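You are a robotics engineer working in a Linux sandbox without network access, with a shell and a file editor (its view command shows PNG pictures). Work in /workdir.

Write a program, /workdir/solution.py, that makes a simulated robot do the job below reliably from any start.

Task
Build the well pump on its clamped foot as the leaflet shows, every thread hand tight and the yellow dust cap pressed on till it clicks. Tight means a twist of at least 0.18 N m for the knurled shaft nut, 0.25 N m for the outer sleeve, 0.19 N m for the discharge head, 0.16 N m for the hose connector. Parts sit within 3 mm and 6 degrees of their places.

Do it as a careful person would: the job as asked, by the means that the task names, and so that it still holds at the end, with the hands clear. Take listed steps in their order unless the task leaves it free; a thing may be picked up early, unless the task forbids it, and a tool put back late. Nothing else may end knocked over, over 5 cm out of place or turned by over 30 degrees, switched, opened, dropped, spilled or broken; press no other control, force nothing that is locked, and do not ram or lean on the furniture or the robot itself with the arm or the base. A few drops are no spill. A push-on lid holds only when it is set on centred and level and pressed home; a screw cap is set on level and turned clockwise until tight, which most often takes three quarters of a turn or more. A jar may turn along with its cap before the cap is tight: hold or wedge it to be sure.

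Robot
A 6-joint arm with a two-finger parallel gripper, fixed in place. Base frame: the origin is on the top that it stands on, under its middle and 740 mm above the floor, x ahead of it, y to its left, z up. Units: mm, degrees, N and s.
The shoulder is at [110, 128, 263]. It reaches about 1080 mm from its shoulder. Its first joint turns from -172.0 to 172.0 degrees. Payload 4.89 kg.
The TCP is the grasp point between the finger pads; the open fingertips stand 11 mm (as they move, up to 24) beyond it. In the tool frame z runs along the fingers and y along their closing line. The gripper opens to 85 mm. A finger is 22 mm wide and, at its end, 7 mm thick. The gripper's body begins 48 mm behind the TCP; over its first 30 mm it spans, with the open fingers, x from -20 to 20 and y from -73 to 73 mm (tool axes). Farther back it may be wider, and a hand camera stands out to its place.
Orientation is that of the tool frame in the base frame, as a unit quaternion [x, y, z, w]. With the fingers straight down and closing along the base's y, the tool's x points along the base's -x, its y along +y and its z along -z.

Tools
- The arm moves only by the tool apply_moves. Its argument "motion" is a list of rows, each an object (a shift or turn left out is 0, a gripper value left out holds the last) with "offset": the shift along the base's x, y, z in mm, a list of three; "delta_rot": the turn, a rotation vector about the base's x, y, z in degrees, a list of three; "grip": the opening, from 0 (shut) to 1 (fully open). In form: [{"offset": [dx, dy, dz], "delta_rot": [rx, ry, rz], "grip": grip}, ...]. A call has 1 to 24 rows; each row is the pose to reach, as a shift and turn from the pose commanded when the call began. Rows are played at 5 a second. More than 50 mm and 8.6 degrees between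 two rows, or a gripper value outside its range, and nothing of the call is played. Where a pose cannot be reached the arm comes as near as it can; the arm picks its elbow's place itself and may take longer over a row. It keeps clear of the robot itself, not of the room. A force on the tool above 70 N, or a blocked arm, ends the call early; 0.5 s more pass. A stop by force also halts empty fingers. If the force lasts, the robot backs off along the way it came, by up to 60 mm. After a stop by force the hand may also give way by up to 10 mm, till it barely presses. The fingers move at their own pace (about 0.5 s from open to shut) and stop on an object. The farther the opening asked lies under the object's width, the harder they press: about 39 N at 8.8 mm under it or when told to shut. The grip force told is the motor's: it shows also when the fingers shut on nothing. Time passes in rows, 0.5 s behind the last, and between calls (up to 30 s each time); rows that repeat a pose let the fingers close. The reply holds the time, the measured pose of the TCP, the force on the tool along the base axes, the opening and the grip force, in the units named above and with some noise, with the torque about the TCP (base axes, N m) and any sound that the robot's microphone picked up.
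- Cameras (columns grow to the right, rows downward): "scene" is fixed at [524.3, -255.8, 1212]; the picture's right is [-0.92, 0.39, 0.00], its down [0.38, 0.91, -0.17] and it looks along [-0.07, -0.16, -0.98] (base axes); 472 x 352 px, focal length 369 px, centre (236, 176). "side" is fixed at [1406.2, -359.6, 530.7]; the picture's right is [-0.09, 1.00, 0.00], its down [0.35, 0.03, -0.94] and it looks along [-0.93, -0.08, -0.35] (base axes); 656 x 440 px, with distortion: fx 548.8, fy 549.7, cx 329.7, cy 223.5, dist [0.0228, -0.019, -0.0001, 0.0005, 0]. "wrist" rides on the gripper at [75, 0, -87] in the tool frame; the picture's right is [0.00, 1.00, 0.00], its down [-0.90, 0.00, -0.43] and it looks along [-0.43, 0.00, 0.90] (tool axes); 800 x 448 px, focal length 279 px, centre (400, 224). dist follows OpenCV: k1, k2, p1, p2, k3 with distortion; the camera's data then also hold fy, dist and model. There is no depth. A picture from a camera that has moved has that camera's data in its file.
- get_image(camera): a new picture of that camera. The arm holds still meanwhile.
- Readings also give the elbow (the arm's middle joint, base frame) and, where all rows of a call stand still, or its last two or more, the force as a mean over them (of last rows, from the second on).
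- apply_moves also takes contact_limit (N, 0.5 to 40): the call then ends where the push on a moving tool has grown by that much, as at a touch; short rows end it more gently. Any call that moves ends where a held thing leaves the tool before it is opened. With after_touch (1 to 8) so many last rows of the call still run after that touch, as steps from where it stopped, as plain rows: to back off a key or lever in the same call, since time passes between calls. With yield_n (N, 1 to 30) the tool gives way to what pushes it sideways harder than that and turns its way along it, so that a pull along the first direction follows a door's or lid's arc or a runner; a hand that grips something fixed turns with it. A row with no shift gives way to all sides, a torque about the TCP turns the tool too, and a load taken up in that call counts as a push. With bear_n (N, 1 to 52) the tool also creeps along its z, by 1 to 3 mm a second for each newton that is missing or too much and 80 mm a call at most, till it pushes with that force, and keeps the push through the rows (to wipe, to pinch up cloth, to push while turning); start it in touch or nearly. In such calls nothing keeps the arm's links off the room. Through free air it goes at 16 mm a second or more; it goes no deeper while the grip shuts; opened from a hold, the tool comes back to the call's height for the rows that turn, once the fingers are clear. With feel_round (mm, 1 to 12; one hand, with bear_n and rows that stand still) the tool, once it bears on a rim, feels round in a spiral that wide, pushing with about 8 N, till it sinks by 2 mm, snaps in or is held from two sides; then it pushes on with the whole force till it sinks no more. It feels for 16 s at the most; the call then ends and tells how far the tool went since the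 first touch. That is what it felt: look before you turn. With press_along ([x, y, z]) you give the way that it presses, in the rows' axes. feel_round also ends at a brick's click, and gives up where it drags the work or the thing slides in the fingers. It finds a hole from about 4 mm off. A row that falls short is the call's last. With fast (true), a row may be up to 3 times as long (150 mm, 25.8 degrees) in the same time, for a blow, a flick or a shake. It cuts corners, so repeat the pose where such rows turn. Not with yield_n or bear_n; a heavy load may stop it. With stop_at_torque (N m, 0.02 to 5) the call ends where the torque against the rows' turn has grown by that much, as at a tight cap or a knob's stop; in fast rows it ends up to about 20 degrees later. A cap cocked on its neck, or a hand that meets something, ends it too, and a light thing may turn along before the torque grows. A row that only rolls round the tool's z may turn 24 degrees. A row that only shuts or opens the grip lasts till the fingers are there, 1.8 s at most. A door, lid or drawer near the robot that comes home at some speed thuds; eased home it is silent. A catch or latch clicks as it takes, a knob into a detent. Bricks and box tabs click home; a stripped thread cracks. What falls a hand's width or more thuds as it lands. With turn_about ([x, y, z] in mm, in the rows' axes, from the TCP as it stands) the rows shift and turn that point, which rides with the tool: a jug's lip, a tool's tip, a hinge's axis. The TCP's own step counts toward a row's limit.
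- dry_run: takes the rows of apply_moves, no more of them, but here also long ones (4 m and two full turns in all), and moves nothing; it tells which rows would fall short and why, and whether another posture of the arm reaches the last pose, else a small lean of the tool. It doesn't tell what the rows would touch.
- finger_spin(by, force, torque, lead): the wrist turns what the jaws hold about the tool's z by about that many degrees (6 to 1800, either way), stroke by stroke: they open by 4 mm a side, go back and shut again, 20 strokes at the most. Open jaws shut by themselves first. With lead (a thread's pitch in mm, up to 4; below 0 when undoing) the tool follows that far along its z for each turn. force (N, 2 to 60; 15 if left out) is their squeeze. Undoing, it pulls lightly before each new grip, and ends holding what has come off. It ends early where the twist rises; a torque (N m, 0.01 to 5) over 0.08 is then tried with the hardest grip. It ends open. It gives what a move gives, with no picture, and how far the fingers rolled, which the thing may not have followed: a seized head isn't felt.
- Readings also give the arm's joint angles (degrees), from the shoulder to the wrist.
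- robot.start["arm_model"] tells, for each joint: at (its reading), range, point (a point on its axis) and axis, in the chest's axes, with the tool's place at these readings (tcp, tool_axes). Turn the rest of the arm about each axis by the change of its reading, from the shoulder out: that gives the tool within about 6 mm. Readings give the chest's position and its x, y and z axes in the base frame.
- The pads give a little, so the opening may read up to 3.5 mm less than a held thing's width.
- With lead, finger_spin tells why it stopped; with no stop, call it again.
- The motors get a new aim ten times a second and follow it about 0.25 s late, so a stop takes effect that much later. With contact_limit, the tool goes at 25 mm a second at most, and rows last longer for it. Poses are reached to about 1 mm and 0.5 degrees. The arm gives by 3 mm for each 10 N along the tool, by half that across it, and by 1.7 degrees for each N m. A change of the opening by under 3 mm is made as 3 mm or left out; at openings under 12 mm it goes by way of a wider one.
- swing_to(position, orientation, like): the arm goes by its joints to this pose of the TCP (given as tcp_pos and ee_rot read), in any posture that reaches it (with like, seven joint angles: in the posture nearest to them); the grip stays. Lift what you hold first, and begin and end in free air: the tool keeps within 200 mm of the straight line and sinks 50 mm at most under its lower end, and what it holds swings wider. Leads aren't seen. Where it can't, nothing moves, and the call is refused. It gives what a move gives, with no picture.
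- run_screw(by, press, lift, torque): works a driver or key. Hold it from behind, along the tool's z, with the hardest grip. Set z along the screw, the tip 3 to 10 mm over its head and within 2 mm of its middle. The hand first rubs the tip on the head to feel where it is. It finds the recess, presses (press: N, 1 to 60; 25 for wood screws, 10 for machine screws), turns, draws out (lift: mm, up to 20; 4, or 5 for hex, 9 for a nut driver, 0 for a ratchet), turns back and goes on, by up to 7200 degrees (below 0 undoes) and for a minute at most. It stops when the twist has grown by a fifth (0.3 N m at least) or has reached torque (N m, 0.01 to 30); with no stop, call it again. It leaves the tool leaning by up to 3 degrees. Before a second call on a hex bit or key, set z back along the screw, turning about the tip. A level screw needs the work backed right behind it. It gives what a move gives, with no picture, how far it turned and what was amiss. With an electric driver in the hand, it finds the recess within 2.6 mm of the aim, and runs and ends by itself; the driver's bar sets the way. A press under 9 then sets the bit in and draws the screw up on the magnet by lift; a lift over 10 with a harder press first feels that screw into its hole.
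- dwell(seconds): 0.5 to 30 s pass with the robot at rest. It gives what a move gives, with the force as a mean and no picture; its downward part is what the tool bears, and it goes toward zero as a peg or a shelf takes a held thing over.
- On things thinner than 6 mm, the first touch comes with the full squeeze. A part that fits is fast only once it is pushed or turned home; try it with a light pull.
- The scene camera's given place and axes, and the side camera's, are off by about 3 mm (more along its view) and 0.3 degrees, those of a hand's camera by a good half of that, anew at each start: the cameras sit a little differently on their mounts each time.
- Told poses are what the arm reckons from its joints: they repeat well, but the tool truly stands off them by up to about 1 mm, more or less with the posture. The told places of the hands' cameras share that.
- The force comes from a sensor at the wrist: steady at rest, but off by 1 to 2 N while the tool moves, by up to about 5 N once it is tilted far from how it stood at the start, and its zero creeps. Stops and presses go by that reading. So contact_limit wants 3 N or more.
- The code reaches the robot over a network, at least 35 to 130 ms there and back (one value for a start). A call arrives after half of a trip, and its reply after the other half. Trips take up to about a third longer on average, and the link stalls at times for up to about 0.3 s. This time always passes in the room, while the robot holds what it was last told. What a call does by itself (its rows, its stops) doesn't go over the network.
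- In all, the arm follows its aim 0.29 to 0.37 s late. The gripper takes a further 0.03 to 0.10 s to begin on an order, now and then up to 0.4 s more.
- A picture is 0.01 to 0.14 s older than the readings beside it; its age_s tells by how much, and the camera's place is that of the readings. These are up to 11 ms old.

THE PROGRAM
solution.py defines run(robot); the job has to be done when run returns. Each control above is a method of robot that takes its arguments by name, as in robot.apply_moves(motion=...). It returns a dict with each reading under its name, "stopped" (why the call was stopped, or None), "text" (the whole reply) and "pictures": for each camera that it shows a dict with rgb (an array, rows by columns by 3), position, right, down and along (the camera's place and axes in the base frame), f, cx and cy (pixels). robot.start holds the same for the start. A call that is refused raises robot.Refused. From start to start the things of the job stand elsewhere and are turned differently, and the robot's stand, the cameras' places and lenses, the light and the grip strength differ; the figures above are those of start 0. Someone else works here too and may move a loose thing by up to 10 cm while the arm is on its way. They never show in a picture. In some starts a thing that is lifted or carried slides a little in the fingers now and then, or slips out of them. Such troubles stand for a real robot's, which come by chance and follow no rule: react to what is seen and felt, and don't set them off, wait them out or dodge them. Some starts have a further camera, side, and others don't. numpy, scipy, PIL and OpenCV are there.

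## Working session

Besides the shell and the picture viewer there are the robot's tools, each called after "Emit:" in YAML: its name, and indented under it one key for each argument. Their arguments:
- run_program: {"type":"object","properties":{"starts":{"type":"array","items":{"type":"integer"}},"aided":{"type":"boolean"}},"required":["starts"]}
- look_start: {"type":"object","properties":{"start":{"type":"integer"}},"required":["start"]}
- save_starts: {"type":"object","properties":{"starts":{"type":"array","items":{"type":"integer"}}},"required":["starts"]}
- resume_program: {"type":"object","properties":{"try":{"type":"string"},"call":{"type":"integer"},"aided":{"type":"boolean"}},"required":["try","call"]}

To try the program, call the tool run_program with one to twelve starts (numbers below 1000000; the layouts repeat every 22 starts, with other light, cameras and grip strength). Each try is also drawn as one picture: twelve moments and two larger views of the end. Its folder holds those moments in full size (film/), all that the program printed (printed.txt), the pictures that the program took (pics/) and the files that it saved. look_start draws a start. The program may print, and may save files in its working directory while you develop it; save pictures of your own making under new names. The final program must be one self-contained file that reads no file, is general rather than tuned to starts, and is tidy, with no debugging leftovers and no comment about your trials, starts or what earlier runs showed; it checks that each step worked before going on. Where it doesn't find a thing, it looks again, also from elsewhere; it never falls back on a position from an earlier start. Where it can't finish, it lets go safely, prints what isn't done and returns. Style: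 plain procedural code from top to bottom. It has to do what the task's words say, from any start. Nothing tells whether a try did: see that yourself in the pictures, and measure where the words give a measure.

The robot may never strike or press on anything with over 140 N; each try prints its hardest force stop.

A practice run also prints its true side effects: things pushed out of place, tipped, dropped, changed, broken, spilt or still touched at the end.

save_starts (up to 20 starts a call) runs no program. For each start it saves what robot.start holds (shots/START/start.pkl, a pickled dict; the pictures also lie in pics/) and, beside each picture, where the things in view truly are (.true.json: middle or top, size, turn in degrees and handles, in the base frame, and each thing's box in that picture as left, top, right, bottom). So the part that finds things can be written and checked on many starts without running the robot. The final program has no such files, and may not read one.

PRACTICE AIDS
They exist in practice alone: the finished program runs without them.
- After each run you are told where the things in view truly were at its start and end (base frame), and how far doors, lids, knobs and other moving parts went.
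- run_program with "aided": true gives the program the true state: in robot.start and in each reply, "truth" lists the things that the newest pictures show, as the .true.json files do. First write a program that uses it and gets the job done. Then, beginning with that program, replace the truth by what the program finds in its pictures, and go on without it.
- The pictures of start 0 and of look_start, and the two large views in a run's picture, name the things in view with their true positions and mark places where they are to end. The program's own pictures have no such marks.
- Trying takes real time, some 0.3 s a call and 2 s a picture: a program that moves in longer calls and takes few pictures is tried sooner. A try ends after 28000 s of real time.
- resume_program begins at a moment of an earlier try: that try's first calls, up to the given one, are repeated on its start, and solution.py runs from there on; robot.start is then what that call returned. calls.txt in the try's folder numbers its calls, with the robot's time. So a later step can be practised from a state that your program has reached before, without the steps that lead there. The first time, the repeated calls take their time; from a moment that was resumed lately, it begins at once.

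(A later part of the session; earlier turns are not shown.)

```bash
cd /workdir && cat src/30_move.py src/40_see.py src/42_bench.py
```

```text
# ---------------------------------------------------------------- moving

ROUTE_HEIGHTS = ((0, 0), (110, 110), (150, 150), (110, 250), (200, 200), (150, 300), (250, 250), (300, 300), (350, 350),
                 (420, 420), (520, 520))


def note(cell, reply):
    cell.reply = reply
    cell.tool = np.array(reply["tcp_pos"], float), Rotation.from_quat(reply["ee_rot"]).as_matrix()
    cell.force = np.array(reply["contact_force"], float)
    cell.gap = float(reply["finger_gap"])
    cell.clicks += any(line.startswith("heard") and ("snap" in line or "click" in line) for line in reply["text"].split("\n"))


def rows_for(cell, poses):
    return [{"offset": (place - cell.aim[0]).tolist(), "delta_rot": turn_between(cell.aim[1], axes).tolist()}
            for place, axes in poses]


def control_allows(cell, poses):
    """Whether the arm's control would let the tool run through these poses. It is asked where they pass near the mast."""
    postures = [arm_joints(pose) for pose in poses]
    if all(joints is not None and mast_room(link_balls(joints)) > 10 for joints in postures):
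        return True
    rows = rows_for(cell, [poses[round(k)] for k in np.linspace(0, len(poses) - 1, min(24, len(poses)))])
    for before, row in zip(rows, rows[1:]):
        spin = np.array(row["delta_rot"])
        if np.linalg.norm(spin - before["delta_rot"]) > 180:
            row["delta_rot"] = (spin - 360 * unit(spin)).tolist()
    verdict = cell.robot.dry_run(motion=rows)["text"]
    log('dry', poses[-1][0], round(np.linalg.norm(rows[-1]["delta_rot"])), verdict[:130])  #DBG
    return "the robot's body" not in verdict


def play(cell, poses, gap=None, **options):
    """Run the tool through these poses. False if something stopped it."""
    for first in range(0, len(poses), 20):
        chunk = poses[first:first + 20]
        rows = rows_for(cell, chunk)
        if gap is not None:
            rows = [dict(row, grip=float(np.clip(gap / 85, 0, 1))) for row in rows]
        note(cell, cell.robot.apply_moves(motion=rows, **options))
        log_move(cell, options)  #DBG
        stopped = cell.reply["stopped"] or "out of reach" in cell.reply["text"]
        cell.aim = cell.tool if stopped or "bear_n" in options else chunk[-1]
        if stopped:
            return False
    return True


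def trim_aim(cell):
    """In free air, draw the reckoned commanded pose toward the measured one; the joints' sticking averages out."""
    spin = turn_between(cell.aim[1], cell.tool[1])
    cell.aim = cell.aim[0] + 0.4 * (cell.tool[0] - cell.aim[0]), turn(0.4 * spin) @ cell.aim[1]


def glide(cell, goal, gap=None, step=40):
    """A straight move through free air."""
    arrived = play(cell, line_between(cell.aim, goal, step, 8) + [goal], gap)
    trim_aim(cell)
    return arrived


def feel_toward(cell, goal, limit):
    """A slow straight move that ends at a push of this many newtons. False if it touched something."""
    return play(cell, line_between(cell.aim, goal, 10, 4), contact_limit=limit)


def set_gap(cell, gap):
    play(cell, [cell.aim] * 2, gap)


def carried_balls(gap, held):
    balls = hand_balls(gap)
    return balls if held is None else np.vstack([balls, moved_balls(part_balls(held.kind), held.in_hand)])


def raised(pose, height):
    """The pose lifted to this height, and drawn toward the robot as far as the reach asks."""
    inward = unit((SHOULDER - pose[0]) * [1, 1, 0])
    for pull in range(0, 300, 20):
        higher = shifted(pose, UP * max(0, height - pose[0][2]) + inward * pull)
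        if arm_joints(higher) is not None:
            return higher
    return pose


def swing_between(start, end):
    """Poses on the way from start to end on which every joint turns evenly."""
    first, last = arm_joints(start), arm_joints(end)
    if first is None or last is None:
        return line_between(start, end, 40, 7)
    for count in range(1 + int(np.abs(last - first).max() / 7), 200):
        poses = [start] + [arm_chain(first + (last - first) * k / count)[0] for k in range(1, count)] + [end]
        if all(len(line_between(a, b, 45, 8)) == 1 for a, b in zip(poses, poses[1:])):
            return poses[1:]


def find_route(cell, goal, balls, solids, then):
    """The lowest way to goal that keeps well clear of everything and can go on to the poses in then; None if there is none."""
    start, best, best_room = cell.aim, None, 2.0
    for heights in ROUTE_HEIGHTS:
        leave, arrive = raised(start, heights[0]), raised(goal, heights[1])
        across = swing_between(leave, arrive)
        ends = [line_between(start, leave, 40, 8), line_between(arrive, goal, 40, 8)]
        route = (ends[0] if leave[0][2] > start[0][2] else []) + across + ends[1]
        room = route_room([leave] + across, balls, solids, 25)
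        room = min(room, 5 * route_room([start] + ends[0], balls, solids, 5),
                   5 * route_room([arrive] + ends[1], balls, solids, 5))
        if room > best_room + 1 and control_allows(cell, route + then):
            best, best_room = route, room
        if best_room >= 24:
            break
    return best


def route_room(poses, balls, solids, enough):
    """The least room along a way, counted up to enough."""
    room = enough
    for start, end in zip(poses, poses[1:]):
        for pose in line_between(start, end, 20, 5):
            room = min(room, room_at(pose, balls, solids), np.min(moved_balls(balls, pose)[:, 2]) + 5)
            if room < 0:
                return room
    return room


def ease_out(cell, balls, solids):
    """From a cramped pose, make the short move that gains the most room."""
    level = turn_between(cell.aim[1], hand_rotation(bearing(cell.aim[1][:, 1]) - 90))
    goals = [(cell.aim[0] + shift, turn(level * share) @ cell.aim[1])
             for shift in grid((0, -25, 25), (0, -25, 25), (25, 0)) for share in (0, 0.3)]

    def merit(goal):
        rooms = [min(room_at(pose, balls, solids), 15) for pose in line_between(cell.aim, goal, 8, 4)]
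        return min(rooms) + rooms[-1]

    log('easing out', cell.aim[0], room_at(cell.aim, balls, solids))  #DBG
    for goal in sorted(goals, key=merit, reverse=True):
        if control_allows(cell, [goal]):
            feel_toward(cell, goal, 10)
            return


def travel(cell, goal, gap=None, then=()):
    """Go to a pose on a planned way. False if the arm didn't get there or lost its load."""
    balls, solids = carried_balls(max(cell.gap, gap or 0), cell.held), all_solids(cell, cell.held)
    route = find_route(cell, goal, balls, solids, list(then))
    if route is None and room_at(cell.aim, balls, solids) < 8:
        ease_out(cell, balls, solids)
        route = find_route(cell, goal, balls, solids, list(then))
    if route is None:
        log('no route', cell.aim[0], goal[0])  #DBG
        return False
    arrived = play(cell, route, gap)
    trim_aim(cell)
    return arrived and np.linalg.norm(cell.tool[0] - goal[0]) < 8


# ---------------------------------------------------------------- pictures

MAT_COLOUR = np.array([74.0, 116.0, 94.0])


def as_view(picture):
    """A picture with its camera's pose, its colours balanced on the bench's green mat."""
    axes = np.column_stack([picture["right"], picture["down"], picture["along"]]).astype(float)
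    rgb = np.asarray(picture["rgb"], np.float32)
    red, green, blue = cv2.split(cv2.blur(rgb, (3, 3)) + 4)
    greenish = (green > 1.2 * red) & (green > 1.05 * blue) & (green > 40)
    mat = np.median(rgb[greenish], axis=0) if greenish.mean() > 0.02 else MAT_COLOUR
    told = np.array(picture["position"], float), axes
    return SimpleNamespace(rgb=(rgb * (MAT_COLOUR / mat)).astype(np.float32), told=told, camera=told,
                           focal=np.array([picture["f"], picture.get("fy", picture["f"])], float),
                           centre=np.array([picture["cx"], picture["cy"]], float))


def project(view, points):
    local = (points - view.camera[0]) @ view.camera[1]
    return view.centre + view.focal * local[..., :2] / np.maximum(local[..., 2:], 1.0)


def sight_lines(view, pixels):
    flat = (np.asarray(pixels, float) - view.centre) / view.focal
    return np.concatenate([flat, np.ones_like(flat[..., :1])], axis=-1) @ view.camera[1].T


def on_level(view, pixels, height):
    """Where these pixels lie on the level plane at this height."""
    lines = sight_lines(view, pixels)
    return view.camera[0] + lines * (height - view.camera[0][2]) / np.minimum(lines[..., 2:], -0.05)


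def sample(view, image, points):
    """An image's values where these points show; zero outside the picture."""
    pixels = project(view, points).astype(np.float32).reshape(-1, 2)
    rows = np.resize(pixels, (len(pixels) // 1024 + 1, 1024, 2))
    values = cv2.remap(image, rows, None, cv2.INTER_LINEAR).reshape((-1,) + image.shape[2:])
    return values[:len(pixels)].reshape(points.shape[:-1] + image.shape[2:])


def ramp(value, low, high):
    return np.clip((value - low) / (high - low), 0, 1)


def colours(rgb):
    """How well each pixel fits each of the job's colours, from 0 to 1."""
    red, green, blue = np.moveaxis(rgb + 6, -1, 0)
    cool, warm, light = np.log(green / red), np.log(green / blue), (red + green + blue) / 3
    plain = ramp(np.abs(cool - 0.03), 0.26, 0.14) * ramp(np.abs(warm - 0.04), 0.3, 0.16)
    mat = ramp(cool, 0.16, 0.3) * ramp(warm, 0.02, 0.09) * ramp(warm, 0.45, 0.3) * ramp(green, 22, 36)
    white = plain * ramp(light, 125, 170)
    brass = ramp(cool, 0.18, 0.02) * ramp(cool, -0.6, -0.4) * ramp(warm, 0.22, 0.42)
    return {"mat": mat, "not mat": 1 - mat, "white": white, "brass": brass,
            "gleam": np.maximum(white, brass * ramp(light, 60, 85)),
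            "paper": plain * ramp(light, 110, 150),
            "dark": plain * ramp(light, 115, 80),
            "steel": plain * ramp(light, 50, 80),
            "dim": ramp(light, 110, 75),
            "yellow": ramp(cool, -0.6, -0.4) * ramp(warm, 0.6, 0.9) * ramp(light, 90, 115),
            "red": ramp(cool, -0.4, -0.7) * ramp(warm, 0.5, 0.3)}


def tints(view):
    if not hasattr(view, "tints"):
        view.tints = colours(cv2.GaussianBlur(view.rgb, (0, 0), 0.6))
    return view.tints


def placed(points, spots):
    """The points of a model at each of many spots (x, y, yaw) on the bench."""
    cos, sin = np.cos(np.radians(spots[:, 2:])), np.sin(np.radians(spots[:, 2:]))
    x, y, z = points.T
    return np.stack([spots[:, :1] + cos * x - sin * y, spots[:, 1:2] + sin * x + cos * y, z + 0 * cos], axis=-1)


def best_spot(score, spots, steps):
    """The spot that scores best, refined from the best of these in ever smaller steps, and its score."""
    scores = np.concatenate([score(spots[k:k + 4000]) for k in range(0, len(spots), 4000)])
    nudges = grid(*[(-1, -0.5, 0, 0.5, 1) if step else (0,) for step in steps]) * steps
    for scale in (1, 1, 0.5, 0.25, 0.12):
        spots = spots[np.argmax(scores)] + nudges * scale
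        scores = score(spots)
    return spots[np.argmax(scores)], scores.max()


def rim_points(view, pose, rim, reach):
    """Points, in a part's frame, of the sharpest edges near a rim: (height, radius, how the colour changes outward)."""
    height, radius, change = rim
    spokes = np.array([heading(angle) for angle in range(0, 360, 5)])
    steps = np.arange(-reach - 0.3, reach + 0.31, 0.1)
    points = spokes[:, None] * (radius + steps)[:, None] + UP * height
    shades = (sample(view, view.rgb, pose[0] + points @ pose[1].T) * change).mean(axis=2)
    slopes = ndimage.gaussian_filter1d(shades, 3, axis=1, order=1, mode="nearest")
    sharpest = slopes.argmax(axis=1)
    clear = (slopes.max(axis=1) > 0.5) & (sharpest > 2) & (sharpest < len(steps) - 3)
    return points[np.arange(len(spokes)), sharpest][clear]


def fit_rim(view, pose, rim, reaches=(3.0, 1.5, 0.9)):
    """A part's pose slid across its axis to fit a rim, and the share of the rim that showed."""
    for reach in reaches:
        points = rim_points(view, pose, rim, reach)[:, :2]
        if len(points) < 10:
            return pose, 0.0
        slack = 0.1 if reach == reaches[-1] else 3.0

        def misses(circle):
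            return np.append(np.linalg.norm(points - circle[:2], axis=1) - circle[2], slack * (circle[2] - rim[1]))

        circle = least_squares(misses, [0.0, 0.0, rim[1]], loss="soft_l1", f_scale=0.1).x
        circle = least_squares(misses, circle, loss="cauchy", f_scale=0.15).x
        pose = compose(pose, (circle * [1, 1, 0], np.eye(3)))
    return pose, np.sum(np.abs(misses(circle)[:-1]) < 0.3) / 72


def corner_bearing(view, centre, radius, change=1):
    """Which way a corner of a hexagon points, given how the colour changes outward."""
    angles = np.arange(0, 360, 3)
    spokes = np.array([heading(angle) for angle in angles])
    shades = sum(sample(view, view.rgb, centre + spokes * radius * scale) for scale in (0.94, 1, 1.06))
    shades = (shades * change).mean(axis=1)
    return np.degrees(np.angle(-np.mean(shades * np.exp(6j * np.radians(angles))))) / 6

# ---------------------------------------------------------------- the bench and the leaflet

LEAFLET_SIZE, LEAFLET_LEAN = np.array([211.0, 305.0]), 29.0


def bench_mask(view):
    """The largest stretch of mat in a picture."""
    labels = ndimage.label(ndimage.binary_opening(tints(view)["mat"] > 0.6, iterations=2))[0]
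    return labels == 1 + np.argmax(np.bincount(labels.ravel(), minlength=2)[1:])


def loose_things(view):
    """Rough places of the patches that the mat surrounds."""
    mat = bench_mask(view)
    labels, count = ndimage.label(ndimage.binary_fill_holes(mat) & (tints(view)["mat"] < 0.2))
    middles = ndimage.center_of_mass(labels > 0, labels, [k for k in range(1, count + 1) if np.sum(labels == k) > 12])
    return on_level(view, np.reshape(middles, (-1, 2))[:, ::-1], 10)


def find_leaflet(views, middle):
    """The pose of the middle of the leaflet's lower edge, with y pointing behind it."""
    half, tall = LEAFLET_SIZE

    def on_sheet(points):
        return np.insert(points, 1, 0, axis=1) @ turn([-LEAFLET_LEAN, 0, 0]).T + UP * 5

    def frame(margin):
        across, up = np.linspace(-half, half, 8) * 0.9, tall * np.array([0.05, 0.15, 0.3, 0.55, 0.85])
        return on_sheet(np.vstack([grid(across, (-margin, tall + margin)), grid((-half - margin, half + margin), up)]))

    inside, around = np.vstack([frame(-9), on_sheet(grid((-130, 0, 130), (70, 150)))]), frame(9)
    layers = []
    for view in views:
        sheet = cv2.morphologyEx(tints(view)["paper"], cv2.MORPH_CLOSE, np.ones((7, 7)))
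        printed = ramp(cv2.blur(sheet - tints(view)["paper"], (21, 21)), 0, 0.08)
        layers.append((view, (sheet * (0.3 + 0.7 * printed) - tints(view)["mat"]).astype(np.float32)))

    def score(spots):
        return sum(sample(view, layer, placed(inside, spots)).mean(axis=1)
                   - 0.8 * sample(view, layer, placed(around, spots)).mean(axis=1) for view, layer in layers)

    spots = grid(np.arange(-640, 641, 20), np.arange(-640, 641, 20), np.arange(0, 360, 7.5))
    behind = -spots[:, 0] * np.sin(np.radians(spots[:, 2])) + spots[:, 1] * np.cos(np.radians(spots[:, 2]))
    facing = (behind > 100) & (behind > 0.5 * np.hypot(spots[:, 0], spots[:, 1]))
    return standing_at(*best_spot(score, spots[facing] + [middle[0], middle[1], 0], (20, 20, 6))[0])
```

```bash
cd /workdir && cat src/43_find.py src/44_survey.py
```

```text
# ---------------------------------------------------------------- finding the parts

def likeness(views, marks, spots):
    """How well a thing's marks show at each spot, from 0 to 1, in the two views that show them best."""
    scores = np.ones((len(views), len(spots)))
    for colour, points in marks:
        there = placed(points, spots)
        scores *= [sample(view, tints(view)[colour], there).mean(axis=1) for view in views]
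    return np.sort(scores ** (1 / len(marks)), axis=0)[-2:].mean(axis=0)


def sightings(views, marks, places, most, yaws=(0,)):
    """The best few (score, spot), best first, for a thing with these marks near these places."""
    spots = places * [1, 1, 0]
    spots = spots[likeness(views, marks[:1], spots) > 0.3]
    spots = spots[likeness(views, marks[-1:], spots) > 0.25]
    spots = np.vstack([spots + [0, 0, yaw] for yaw in yaws])
    scores, found = likeness(views, marks, spots), []
    while len(found) < most and len(spots):
        best = spots[np.argmax(scores)]
        spot, score = best_spot(lambda trials: likeness(views, marks, trials), best[None], (3, 3, 8 * (len(yaws) > 1)))
        found.append((score, spot))
        apart = np.linalg.norm(spots[:, :2] - best[:2], axis=1) > 25
        spots, scores = spots[apart], scores[apart]
    return sorted(found, key=lambda entry: -entry[0])


def part_at(kind, spot):
    """A part settled as it usually waits on the mat; the long ones lie, with their upper end toward the spot's yaw."""
    if not kind.lies:
        return SimpleNamespace(kind=kind, pose=standing_at(*spot), settled=True)
    axis = heading(spot[2])
    middle = np.array([spot[0], spot[1], 29.5 if kind is SLEEVE else 16])
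    return SimpleNamespace(kind=kind, pose=(middle - axis * kind.height / 2, frame_along(axis)), settled=True)


def middle_of(part):
    return part.pose[0] + part.pose[1][:, 2] * part.kind.height / 2


def tilt_of(part):
    return np.degrees(np.arccos(np.clip(part.pose[1][2, 2], -1, 1)))


def lowest_of(part):
    return np.min(moved_balls(part_balls(part.kind), part.pose)[:, 2])


def stands(part):
    """Whether a part stands upright on the mat."""
    return tilt_of(part) < 3 and abs(part.pose[0][2]) < 3


def is_flat(part):
    """Whether a part rests on one of its ends, or nearly so."""
    return abs(tilt_of(part) - 90) > 68


def forget(cell, part):
    cell.parts = [other for other in cell.parts if other is not part]


def bench_places(cell, step):
    """Places on the bench, before and beside the leaflet."""
    along = (cell.middle - cell.leaflet[0]) @ cell.leaflet[1][:, 0]
    places = grid(np.arange(along - 750, along + 750, step), np.arange(-580, 160, step), (0,))
    return cell.leaflet[0] + places @ cell.leaflet[1].T


def mat_places(cell, views):
    """Places within easy reach, and how much of what lies round each is mat."""
    places = bench_places(cell, 30)
    reach = np.linalg.norm((places - SHOULDER)[:, :2], axis=1)
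    places = places[(reach > 360) & (reach < 760) & ((places - cell.leaflet[0]) @ cell.leaflet[1][:, 1] < 0)]
    around = places[:, None] + circles(0, 45, 95)
    shares = [sample(view, ndimage.binary_fill_holes(bench_mask(view)).astype(np.float32), around) for view in views]
    return places, np.max(shares, axis=0).mean(axis=1)


def find_parts(cell, views):
    """The parts still to be fitted that these views show; each thing goes to the kind that it is most like."""
    places = bench_places(cell, 5)
    for solid in fixed_solids(cell):
        places = places[distance_to(places + UP * 5, solid) > 4]
    wanted = [step.kind.name for step in cell.steps]
    yaws = {SLEEVE.name: range(0, 180, 15), CONNECTOR.name: range(0, 360, 20)}
    found = [(score * kind.trust[0], part_at(kind, spot)) for kind in KINDS if kind.name in wanted
             for score, spot in sightings(views, kind.marks, places, 2 * wanted.count(kind.name) + 3, yaws.get(kind.name, (0,)))
             if score > 0.62]
    found += [(score * kind.trust[1], SimpleNamespace(kind=kind, pose=standing_at(*spot))) for kind in KINDS
              if kind.lies and kind.name in wanted and (kind is cell.steps[0].kind or kind.name in cell.dropped)
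              for score, spot in sightings(views, kind.upright_marks, places, 3) if score > 0.68]
    parts = []
    for score, part in sorted(found, key=lambda entry: -entry[0]):
        body = moved_balls(part_balls(part.kind), part.pose)
        taken = [solid for other in parts for solid in part_solids(other)]
        inside = clearance(np.append(middle_of(part), 0)[None], taken) < 6 or clearance(body, taken) < -8
        if part.kind.name in wanted and not inside:
            wanted.remove(part.kind.name)
            part.settled = part.kind is SLEEVE or part.kind.name not in cell.dropped
            parts.append(part)
            part.score = score  #DBG
    return parts


def edge_bearing(view, spot, half_length, half_width, height):
    """The yaw near the spot's that runs along and across the straight edges of a thing."""
    along, across = np.arange(-half_length, half_length, 0.5), np.arange(-half_width, half_width, 0.5)
    shades = sample(view, view.rgb, placed(grid(along, across, (height,)), spot[None])[0]).mean(axis=1)
    shades = shades.reshape(len(along), len(across))
    slope = ndimage.gaussian_filter(shades, 2, order=(1, 0)) + 1j * ndimage.gaussian_filter(shades, 2, order=(0, 1))
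    slope = slope[5:-5, 5:-5]
    return spot[2] + np.degrees(np.angle(np.sum(slope ** 4 / (np.abs(slope) ** 2.5 + 1e-6)))) / 4


def sleeve_ends(view, spot):
    """The lying sleeve's spot, from its two ends and the seam of the band at its lower end, and how plainly they show."""
    along, across = np.arange(-85, 85.1, 0.25), np.arange(-20, 21, 2.0)
    points = grid(along, across, (0,))
    points[:, 2] = 29.5 + np.sqrt(29 ** 2 - points[:, 1] ** 2)
    shades = np.log(sample(view, view.rgb, placed(points, spot[None])[0]) + 10).reshape(len(along), len(across), 3)
    edges = np.sqrt(np.linalg.norm(ndimage.gaussian_filter1d(shades, 2, axis=0, order=1), axis=2)).mean(axis=1)
    edges = ndimage.gaussian_filter1d(edges, 2)
    trials = grid(np.arange(-20, 20.1, 0.25), (1, -1))
    low, seam, plain, high = (np.interp(trials[:, 0] + trials[:, 1] * at, along, edges) for at in (-61.7, -54.3, 54.3, 61.7))
    scores = np.cbrt(np.maximum(low - plain, 0) * np.maximum(seam - plain, 0) * np.maximum(high - plain, 0))
    shift, way = trials[np.argmax(scores)]
    return spot + heading(spot[2]) * shift + [0, 0, 90 - 90 * way], scores.max()


def fit_lying(view, part):
    """A lying part's place and direction from a close picture, and how like it the picture is."""
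    kind, middle = part.kind, middle_of(part)
    spot = np.array([middle[0], middle[1], bearing(part.pose[1][:, 2])])
    nudges = grid(np.arange(-9, 9.1, 0.75), np.arange(-9, 9.1, 0.75), (0,))
    for _ in range(3):
        spot[2] = edge_bearing(view, spot, *((48, 22, 52) if kind is SLEEVE else (23, 13, 29)))
        scores = likeness([view], kind.marks, spot + nudges)
        spot = spot + np.average(nudges, axis=0, weights=np.exp(80 * (scores - scores.max())))
    if kind is SLEEVE:
        spot, plain = sleeve_ends(view, spot)
        log('band', spot, plain)  #DBG
        return part_at(kind, spot).pose, 4 * plain
    return part_at(kind, spot).pose, scores.max()

# ---------------------------------------------------------------- looking about

LOOK_DISTANCE = 235


def scenery_at(leaflet):
    """The leaflet on its stand and the partition behind it, as solids."""
    half, tall = LEAFLET_SIZE
    sheet = compose(leaflet, (np.zeros(3), turn([-LEAFLET_LEAN, 0, 0])))
    return [box(sheet, (-half - 8, -8, 0), (half + 8, 100, tall + 8)), box(leaflet, (-1200, 170, 0), (1200, 340, 450))]


def snap(cell):
    play(cell, [cell.aim] * 2)
    reply = cell.robot.get_image(camera="wrist")
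    cell.truth = reply.get("truth", [])  #DBG
    view = as_view(reply["pictures"]["wrist"])
    view.camera = compose(view.told, cell.camera_error)
    return view


def viewpoints(cell, place, yaws, leans):
    """Tool poses that bring the hand camera to this place, best first."""
    balls, solids, found = hand_balls(85), all_solids(cell), []
    for lean in leans:
        for yaw in yaws:
            axes = hand_rotation(yaw, lean)
            pose = place - axes @ cell.mount[0], axes
            room = room_at(pose, balls, solids)
            if room > 12:
                roll = abs(arm_joints(pose)[5] - cell.reply["joint angles"][-1])
                found.append((min(room, 30) - roll / 20 - abs(lean - leans[0]), pose))
    return [pose for score, pose in sorted(found, key=lambda entry: -entry[0])]


def look_from(cell, place, yaws, leans):
    """A picture with the hand camera at this place; None if the arm can't get it there."""
    for pose in viewpoints(cell, place, yaws, leans)[:12:2]:
        if travel(cell, pose, 85):
            return snap(cell)
    return None


def survey_views(cell, columns, rows):
    """Pictures from above the bench, at these distances beside the parts' middle and before the leaflet."""
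    origin, axes = cell.leaflet
    along, across = (cell.middle - origin) @ axes[:, 0], bearing(axes[:, 1])
    if (cell.aim[0] - cell.middle) @ axes[:, 0] > 0:
        columns = columns[::-1]
    views = []
    for k, column in enumerate(columns):
        for row in rows[::(-1) ** k]:
            for share in (1, 0.75, 0.5):
                place = origin + axes @ [along + column * share, -row, 450]
                view = look_from(cell, place, (across, across + 180), (-10, -25))
                if view is not None:
                    views.append(view)
                    break
    return views


def calibrate(cell):
    """Look at the foot's dark seal from all sides, to fix both the shaft's place and how the hand camera sits."""
    seal, seen = (55, 10, 1), []
    over = cell.foot[0] + UP * (55 + LOOK_DISTANCE)
    yaws = [yaw for yaw in np.arange(-150, 151, 10) + bearing(over - SHOULDER) if viewpoints(cell, over, (yaw,), (-25,))]
    for k, yaw in enumerate(yaws[::max(1, (len(yaws) - 1) // 5)]):
        view = (look_from(cell, over + heading(yaw + 90) * 40 * (-1) ** k, (yaw,), (-25,))
                or look_from(cell, over, (yaw,), (-25,)))
        if view is not None:
            pose, share = fit_rim(view, cell.foot, seal, (4.5, 3.0, 1.5, 0.9))
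            if share > 0.4:
                seen.append((view, project(view, pose[0] + UP * 55)))
    if len(seen) < 3:
        return False

    def misses(guess):
        gaps = []
        for view, pixel in seen:
            view.camera = compose(view.told, (guess[2:5], turn(guess[5:])))
            gaps += list((on_level(view, pixel, 55)[:2] - guess[:2]) / 0.3)
        return np.concatenate([gaps, guess[2:5] / 1.7, guess[5:] / 0.17])

    best = least_squares(misses, np.concatenate([cell.foot[0][:2], np.zeros(6)])).x
    log('calib', best, 'res', misses(best)[:-6] * .3)  #DBG
    cell.camera_error = best[2:5], turn(best[5:])
    cell.foot = standing_at(best[0], best[1], bearing(cell.foot[1][:, 0]))
    return np.abs(misses(best)).max() < 6


def take_stock(cell, widely=False):
    """Survey the bench for the parts still to be fitted, more widely if some don't show."""
    cell.views = []
    for columns, rows in (((-330, 0, 330), (140, 350)), ((-560, -170, 170, 560), (60, 250, 440))):
        cell.views += survey_views(cell, columns, rows)
        if not cell.views or cell.foot is None and not find_foot(cell, cell.views):
            continue
        for view in cell.views:
            view.camera = compose(view.told, cell.camera_error)
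        cell.parts, cell.mat = find_parts(cell, cell.views), mat_places(cell, cell.views)
        versus(cell)  #DBG
        if len(cell.parts) == len(cell.steps) and not widely:
            return
    if not cell.views:
        raise Unfinished("the arm finds no way to look over the bench")
    if cell.foot is None:
        raise Unfinished("the pump's foot wasn't found")


def find_foot(cell, views):
    for score, spot in sightings(views, FOOT_MARKS, bench_places(cell, 5), 3, range(0, 180, 15)):
        log('foot', score, spot)  #DBG
        cell.foot = standing_at(*spot)
        if score > 0.65 and calibrate(cell):
            return True
    cell.foot = None
    return False


def is_there(view, part):
    """Bring a part's place up to date from a close picture; False if it doesn't show where it was."""
    middle = middle_of(part)
    spot = np.array([middle[0], middle[1], bearing(part.pose[1][:, 2])])
    marks = part.kind.upright_marks if stands(part) else part.kind.marks
    nudges = grid(np.arange(-9, 9.1, 1), np.arange(-9, 9.1, 1), (0,))
    scores = likeness([view], marks, spot + nudges)
    part.score = scores.max()  #DBG
    if scores.max() < 0.66:
        return False
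    part.pose = shifted(part.pose, np.average(nudges, axis=0, weights=np.exp(60 * (scores - scores.max()))))
    return True


def inspect(cell, part, yaws):
    """Look straight down on a part and fix its pose. False if it, or a thing near it, is no longer where it was."""
    middle = middle_of(part)
    place = middle * [1, 1, 2] + UP * LOOK_DISTANCE
    view = look_from(cell, place, yaws, (-25,))
    for aside in [np.zeros(3)] + [heading(way) * length for length in (50, 90) for way in range(0, 360, 45)]:
        view = view or look_from(cell, place + aside, range(0, 360, 15), (-25, -10, -35, 5))
    if view is None or not is_there(view, part):
        log('not there', part.kind.name, view is None, getattr(part, 'score', 0))  #DBG
        return False
    if stands(part):
        part.pose, share = fit_rim(view, standing_at(*part.pose[0][:2]), part.kind.rim)
        log('rim', part.pose[0] - middle, share)  #DBG
    else:
        part.pose, share = fit_lying(view, part)
    for other in cell.parts:
        plain = np.linalg.norm(middle_of(other) - middle) < 170 and 40 < project(view, middle_of(other))[1] < 215
        if other is not part and other.settled and plain and not hidden(cell, view, other) and not is_there(view, other):
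            log('neighbour gone', other.kind.name, other.score, middle_of(other))  #DBG
            cell.doubt = True
    return share > 0.35


def hidden(cell, view, part):
    """Whether something may stand between the camera and a part."""
    sight = ball_row(middle_of(part), view.camera[0], part.kind.outline[0][0])
    return clearance(sight[sight[:, 2] > 45], all_solids(cell, part)) < 5


def open_cell(robot):
    """All that is known before the arm moves."""
    cell = SimpleNamespace(robot=robot, held=None, foot=None, parts=[], steps=list(STEPS), dropped=set(), missed=[], scenery=[],
                           doubt=False, clicks=0, pump=[(36, 0, 22), (26, 0, 55), (5.8, 0, 137), (4, 0, 152)],
                           camera_error=(np.zeros(3), np.eye(3)))
    note(cell, robot.start)
    cell.aim = cell.tool
    cell.mount = compose(inverse(cell.tool), as_view(robot.start["pictures"]["wrist"]).told)
    return cell


def look_round(cell):
    """Lift the hand over everything, swing it toward the parts and look to both sides for the leaflet."""
    views = [as_view(cell.robot.start["pictures"][camera]) for camera in ("scene", "wrist")]
    things = loose_things(views[0])
    play(cell, [raised(cell.aim, height) for height in np.linspace(cell.aim[0][2], 520, 10)], 85)
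    for _ in range(6):
        toward = bearing(np.median(things, axis=0) - SHOULDER) if len(things) > 2 else bearing(cell.aim[0] - SHOULDER) + 25
        swing = turn(UP * wrap(toward - bearing(cell.aim[0] - SHOULDER)))
        play(cell, swing_between(cell.aim, (SHOULDER + swing @ (cell.aim[0] - SHOULDER), swing @ cell.aim[1])))
        for roll in (-90, 90):
            left = roll - cell.reply["joint angles"][-1]
            angles = np.linspace(0, left, 2 + int(abs(left) / 8))
            play(cell, [(cell.aim[0], cell.aim[1] @ turn(UP * angle)) for angle in angles])
            views.append(snap(cell))
        views.append(as_view(cell.robot.get_image(camera="scene")["pictures"]["scene"]))
        things = max(things, loose_things(views[-1]), key=len)
        if len(things) > 2:
            cell.middle = np.median(things, axis=0)
            cell.leaflet = find_leaflet(views, cell.middle)
            log('things', len(things), cell.middle, 'leaflet', cell.leaflet[0], bearing(cell.leaflet[1][:, 0]))  #DBG
            cell.scenery = scenery_at(cell.leaflet)
            return
    raise Unfinished("no parts show on the bench")
```

```bash
cd /workdir && cat src/46_fallen.py src/50_grasp.py
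```

```text
# ---------------------------------------------------------------- parts that have fallen

def bulk_of(kind):
    """The radius of the ball round a part's middle that holds it."""
    return np.hypot(max(radius for radius, low, high in kind.outline), kind.height / 2)


def bench_only(view):
    """A picture with all that lies beyond the mat's edges painted over."""
    mat = ndimage.binary_opening(tints(view)["mat"] > 0.6, iterations=4)
    inside = np.zeros(mat.shape, np.uint8)
    if mat.any():
        cv2.fillConvexPoly(inside, cv2.convexHull(cv2.findNonZero(mat.astype(np.uint8))), 1)
    rgb = np.where(inside[..., None], view.rgb, MAT_COLOUR).astype(np.float32)
    return SimpleNamespace(rgb=rgb, camera=view.camera, focal=view.focal, centre=view.centre)


def close_up(view, middle, reach):
    """What a picture shows within this reach of a place, as a small picture of its own."""
    zoom = 70 * np.linalg.norm(middle - view.camera[0]) / (reach * view.focal[0])
    shift = 70 - zoom * project(view, middle)
    warp = np.column_stack([np.eye(2) * zoom, shift])
    return SimpleNamespace(rgb=cv2.warpAffine(view.rgb, warp, (141, 141), borderValue=tuple(MAT_COLOUR)),
                           open=cv2.warpAffine(view.open.astype(np.float32), warp, (141, 141)) > 0.5,
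                           camera=view.camera, focal=view.focal * zoom, centre=view.centre * zoom + shift)


def patch_of(view, kind):
    """The pixels that have a kind's colour, in light or in shade, and those that they surround."""
    shaded = np.maximum(tints(view)[kind.colour], colours(1.7 * view.rgb)[kind.colour])
    near = ndimage.binary_dilation(shaded > 0.4, iterations=8) & (tints(view)["mat"] < 0.5) & (tints(view)["steel"] < 0.5)
    return ndimage.binary_fill_holes((shaded > 0.4) | near)


def hulls_of(outline):
    return [np.vstack([circles(low, radius), circles(high, radius)]) for radius, low, high in outline]


def cover_of(view, hulls, pose):
    """The pixels that a thing in this pose covers."""
    mask = np.zeros(view.rgb.shape[:2], np.uint8)
    for ends in hulls:
        pixels = np.clip(project(view, pose[0] + ends @ pose[1].T), -2000, 2000)
        cv2.fillConvexPoly(mask, cv2.convexHull((pixels * 16).astype(np.int32)), 1, shift=4)
    return mask > 0


def sheet_cover(cell, view):
    """The pixels that the leaflet covers."""
    half, tall = LEAFLET_SIZE
    sheet = compose(cell.leaflet, (np.zeros(3), turn([-LEAFLET_LEAN, 0, 0])))
    points = grid(np.linspace(-half - 8, half + 8, 24), (0,), np.linspace(5, tall + 12, 18))
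    ahead = (sheet[0] + points @ sheet[1].T - view.camera[0]) @ view.camera[1][:, 2] > 20
    return cover_of(view, [points[ahead]] if ahead.any() else [], sheet)


def open_to_view(cell, view, part):
    """The pixels that show neither the leaflet, nor the pump, nor any other part, nor the bare plate of the foot."""
    things = [(hulls_of(other.kind.outline), other.pose) for other in cell.parts if other is not part]
    covered = np.any([cover_of(view, *thing) for thing in things + [(hulls_of(cell.pump), cell.foot)]], axis=0)
    plate = cover_of(view, [grid((-62, 62), (-47, 47), (0, 10)), grid((-54, 54), (-14, 14), (10, 23))], cell.foot) & ~covered
    if plate.any() and part.kind.colour != "steel":
        shades = np.log(view.rgb + 10)
        unlike = np.linalg.norm(shades - np.median(shades[plate], axis=0), axis=2) > 0.5
        plate &= ~ndimage.binary_opening(unlike, iterations=2)
    return ~(covered | plate | sheet_cover(cell, view))


def fit_outline(cell, views, part):
    """The pose near a part's rough one in which it covers its colour in all these views, and how well it does."""
    kind, rough, hulls = part.kind, middle_of(part), hulls_of(part.kind.outline)
    spots = rough * [1, 1, 0] + grid(np.arange(-36, 37, 3), np.arange(-36, 37, 3), np.arange(5, 15 + bulk_of(kind), 3))
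    depths = 0
    for view in views:
        view.open = open_to_view(cell, view, part)
        wide = close_up(view, rough, 1.3 * bulk_of(kind) + 50)
        depth = ndimage.distance_transform_edt(patch_of(wide, kind) & wide.open)
        depths += sample(wide, np.sqrt(depth).astype(np.float32), spots)
    middle = spots[np.argmax(depths - np.linalg.norm(spots - rough, axis=1) / 30)]
    views = [close_up(view, middle, 1.5 * bulk_of(kind) + 8) for view in views]
    worths = [np.where(patch_of(view, kind), 0.1 + 0.9 * tints(view)[kind.colour], -0.3 - 0.4 * tints(view)["mat"])
              * view.open for view in views]

    def pose_of(guess, axes):
        axes = axes @ turn([4 * guess[3], 4 * guess[4], 0])
        place = (middle + guess[:3] - axes[:, 2] * kind.height / 2) * [1, 1, 0]
        return place + UP * (abs(guess[2]) - np.min(np.vstack(hulls) @ axes[2])), axes

    def cost(guess, axes):
        pose = pose_of(guess, axes)
        covered = sum(worth[cover_of(view, hulls, pose)].sum() for view, worth in zip(views, worths))
        return -covered * (1 + 0.02 * (abs(pose[1][2, 2]) > 0.999) - 0.005 * abs(guess[2]))

    fits = [(0, np.zeros(5), turn(heading(yaw) * tilt))
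            for tilt in range(0, 181, 30) for yaw in range(0, 360, 30 if tilt % 180 else 360)]
    for count, tries, stride in ((len(fits), 70, 5), (12, 250, 3)):
        results = [(minimize(cost, guess, (axes,), "Nelder-Mead",
                             options=dict(maxfev=tries, initial_simplex=guess + stride * np.eye(6, 5, -1))), axes)
                   for _, guess, axes in fits[:count]]
        fits = sorted([(result.fun, result.x, axes) for result, axes in results], key=lambda fit: fit[0])
    pose, matches = pose_of(*fits[0][1:]), []
    for view, worth in zip(views, worths):
        cover = cover_of(view, hulls, pose)
        near = ndimage.binary_dilation(cover, iterations=10)
        matches.append(np.sum(cover & (worth > 0)) / max(1, np.sum(cover & (worth < 0) | near & (worth > 0))))
    return pose, np.median(matches)


def end_for_end(part):
    return compose(part.pose, (UP * part.kind.height, turn([180, 0, 0])))


def lay_level(cell, part):
    """Take a part that seems to be only a little tilted as resting on its end, unless something props it up."""
    tilt, level = tilt_of(part), standing_at(*middle_of(part)[:2])
    if abs(tilt - 90) > 50 and clearance(moved_balls(part_balls(part.kind), level), all_solids(cell, part)) > 0:
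        part.pose = level
        if tilt > 90:
            part.pose = end_for_end(part)


def taken_the_wrong_way(views, part):
    """Whether the pattern on its ends, which its outline can't tell apart, shows a part's pose to be end for end."""
    if isinstance(part.kind.ends, str):
        return part.kind.ends == "alike" and tilt_of(part) > 90
    inner, outer, strong, on_upper = part.kind.ends
    across = np.arange(-outer, outer + 0.1, 0.5)
    points, strengths = grid(across, across, (0,)), []
    ring = np.abs(np.linalg.norm(points, axis=1) - (inner + outer) / 2) <= (outer - inner) / 2
    for place, axes in (end_for_end(part), part.pose):
        facing = [unit(place - view.camera[0]) @ axes[:, 2] for view in views]
        view = views[np.argmax(facing)]
        shades = np.log(sample(view, view.rgb, place + points @ axes.T).mean(axis=1) + 10).reshape(len(across), -1)
        pattern = 2 * ndimage.gaussian_gradient_magnitude(shades, 1.5).ravel()[ring].mean()
        strengths.append(pattern if max(facing) > 0.3 else strong)
    log('  ends', np.array(strengths) * 100)  #DBG
    return (strengths[0] > strengths[1]) != on_upper


def views_round(cell, part):
    """Pictures of a part from above, and slanting ones from three sides."""
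    middle, height = middle_of(part), 200 + 2 * bulk_of(part.kind)
    views = [look_from(cell, middle * [1, 1, 0] + UP * (height + 20), range(0, 360, 15), (-25, -10))]
    for side in range(0, 360, 120):
        for way in (side, side + 40, side - 40):
            place = middle * [1, 1, 0] + (heading(way) * 0.65 + UP) * height
            sight = ball_row(middle, place, 15)
            if clearance(sight[sight[:, 2] > 60], fixed_solids(cell)) > 5:
                views.append(look_from(cell, place, range(way - 90, way + 91, 15), (-35, -25, -45)))
                if views[-1] is not None:
                    break
    return [bench_only(view) for view in views if view is not None]


def examine(cell, part):
    """Fix the pose of a part that may lie any way up. False if it isn't there."""
    for _ in range(2):
        before, views = middle_of(part), views_round(cell, part)
        if len(views) < 2:
            return False
        record_look(cell, part, views)  #DBG
        part.pose, match = fit_outline(cell, views, part)
        if match < 0.3 or np.linalg.norm((middle_of(part) - before)[:2]) < 30:
            break
    log('  fitted', middle_of(part), tilt_of(part))  #DBG
    lay_level(cell, part)
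    if taken_the_wrong_way(views, part):
        part.pose = end_for_end(part)
    middle = middle_of(part)
    log('EXAMINED', part.kind.name, middle, 'tilt', tilt_of(part), 'low', lowest_of(part), 'match', match, len(views)); tru_near(cell, part)  #DBG
    if lowest_of(part) < 3 and tilt_of(part) < 7:
        part.pose, part.settled = standing_at(*middle[:2]), True
    elif lowest_of(part) < 5 and abs(tilt_of(part) - 90) < 12 and part.kind is SLEEVE:
        part.pose, part.settled = part_at(part.kind, (*middle[:2], bearing(part.pose[1][:, 2]))).pose, True
    return match > 0.55


def search_for(cell, kind):
    """Examine the patches of a kind's colour that the last survey left unexplained. True if one is such a part."""
    part, views = SimpleNamespace(kind=kind), [bench_only(view) for view in cell.views]
    for view in views:
        unexplained = ndimage.binary_erosion(open_to_view(cell, view, part), iterations=2) * tints(view)[kind.colour]
        view.tints = {"own": unexplained, "other": 1 - unexplained}
    places, height = bench_places(cell, 5), 0.55 * bulk_of(kind)
    for solid in ROBOT_STAND + cell.scenery:
        places = places[distance_to(places + UP * 5, solid) > 4]
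    marks = [("own", circles(height, 0.2 * height, 0.5 * height)), ("other", circles(height, 2 * height + 10))]
    for score, spot in sightings(views, marks, places, 4):
        log('candidate', score, spot)  #DBG
        part.pose, part.settled = standing_at(*spot), False
        if score > 0.55 and examine(cell, part):
            part.score = score  #DBG
            cell.parts.append(part)
            return True
    return False

# ---------------------------------------------------------------- choosing a grasp

ALL_YAWS = range(0, 360, 10)


def grasp_pose(part, yaw, lean, slide=0, short=0):
    """The tool's pose for gripping a part, and the part's width there.

    The grasp may slide from its usual place and, on a part that doesn't stand, stop short of the usual depth.
    """
    axes = hand_rotation(yaw, lean)
    if stands(part):
        width, low = part.kind.grip
        side = 1 if lean <= 0 else -1
        corner = part.pose[0] + UP * low + heading(yaw) * (slide + side * 11 * np.cos(np.radians(2 * lean)))
        return (corner - axes @ [-11 * side, 0, fingertip(width)], axes), width
    width, along, depth = part.kind.side_grip
    centre = part.pose[0] + part.pose[1][:, 2] * (along + slide)
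    if askew(part, axes):
        spread = (moved_balls(part_balls(part.kind), part.pose)[:, :3] - middle_of(part)) @ axes[:, 1]
        width = min(85, np.ptp(spread))
        centre = middle_of(part) + heading(yaw) * slide + axes[:, 1] * (spread.max() + spread.min()) / 2
    tips = centre + axes[:, 2] * depth
    tips[2] = max(tips[2], max(0, lowest_of(part)) + 1.5 + 11 * abs(axes[2, 0]))
    return (tips - axes[:, 2] * (fingertip(width) + short), axes), width


def askew(part, axes):
    """Whether the fingers, turned like this, shut on a part other than across its axis."""
    return abs(part.pose[1][:, 2] @ axes[:, 1]) > 0.4


def fouls_itself(part, pose):
    """Whether the long sleeve would meet the gripper's body before the fingers are round it."""
    balls = hand_balls(72)
    return part.kind is SLEEVE and clearance(moved_balls(balls[balls[:, 3] > 5], pose), part_solids(part)) < 4


def grasp_options(cell, part, leans, yaws, slides=(0,), spare=14, least=3):
    """The grasps of a part that have the least room asked and haven't just failed, best first."""
    solids, options = all_solids(cell, part), []
    for lean, yaw, slide, short in grid(leans, yaws, slides, (0,) if part.settled else (0, 4, 8)):
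        pose, width = grasp_pose(part, yaw, lean, slide, short)
        balls = hand_balls(min(85, width + spare))
        if width > 77 or room_at(pose, balls, solids) < least or fouls_itself(part, pose):
            continue
        if any(len(line_between(pose, missed, 8, 4)) == 1 for missed in cell.missed[-3:]):
            continue
        for back in (UP, -pose[1][:, 2]):
            above = shifted(pose, back * 45 / back[2] ** 0.5)
            rooms = [room_at(step, balls, solids) for step in [above] + line_between(above, pose, 12, 8)]
            if min(rooms) >= least and rooms[0] >= 3:
                score = min(*rooms, 20) - abs(arm_joints(pose)[5]) / 40 - abs(lean - leans[0]) / 3 - abs(slide) / 5 - 3 * short
                narrowest = min(part.kind.side_grip[0], part.kind.height) if askew(part, pose[1]) else width
                options.append(SimpleNamespace(pose=pose, above=above, width=width, narrowest=narrowest, yaw=yaw, lean=lean,
                                               gap=min(85, width + spare), score=score))
                break
    return sorted(options, key=lambda option: -option.score)


def moving_grasps(cell, part, rooms):
    """Grasps that serve only to move a part elsewhere.

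    Where the plain ones are few, those are added that are off its middle, barely open and from any side, with each of
    these rooms in turn; a room below zero uses up the margins that the solids have.
    """
    top, leans = bearing(part.pose[1][:, 2]), sorted(range(-45, 46, 5), key=abs)
    cramped = (0, -10, 10, -15, 15, -20, 20, -30, 30, -45, 45), ALL_YAWS, (0, -7, 7)
    if stands(part):
        grasps = grasp_options(cell, part, (-10, 0, -20, 15, -30, 30, -45, 45), ALL_YAWS)
    elif part.kind is SLEEVE:
        grasps = grasp_options(cell, part, leans, (top, top + 180), (0, -20, -42, 20))
        cramped = leans, (top, top + 180), (0, -20, -42, 20, -55, 35)
    else:
        grasps = grasp_options(cell, part, leans, range(0, 360, 20) if is_flat(part) else (top, top + 180))
    for least in rooms:
        if len(grasps) < 4:
            grasps += grasp_options(cell, part, *cramped, spare=8, least=least)
    return grasps


def way_out(cell):
    """Poses that lift the part just gripped: straight up, or first a little aside where something overhangs it."""
    solids, balls = all_solids(cell), carried_balls(cell.gap, cell.held)

    def way(aside):
        low, high = shifted(cell.aim, UP * 7), shifted(cell.aim, aside + UP * 50)
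        return ([low] + line_between(low, shifted(low, aside), 10, 8) if aside.any() else []) + line_between(
            shifted(low, aside), high, 15, 8)

    def merit(aside):
        rooms = [min(room_at(pose, balls, solids), 8) for pose in way(aside)]
        return min(rooms[-3:]) + 0.5 * min(rooms) - np.linalg.norm(aside) / 20

    asides = [np.zeros(3)] + [heading(angle) * length for length in (15, 30, 45) for angle in range(0, 360, 30)]
    return way(asides[0] if merit(asides[0]) > 8 else max(asides, key=merit))
```

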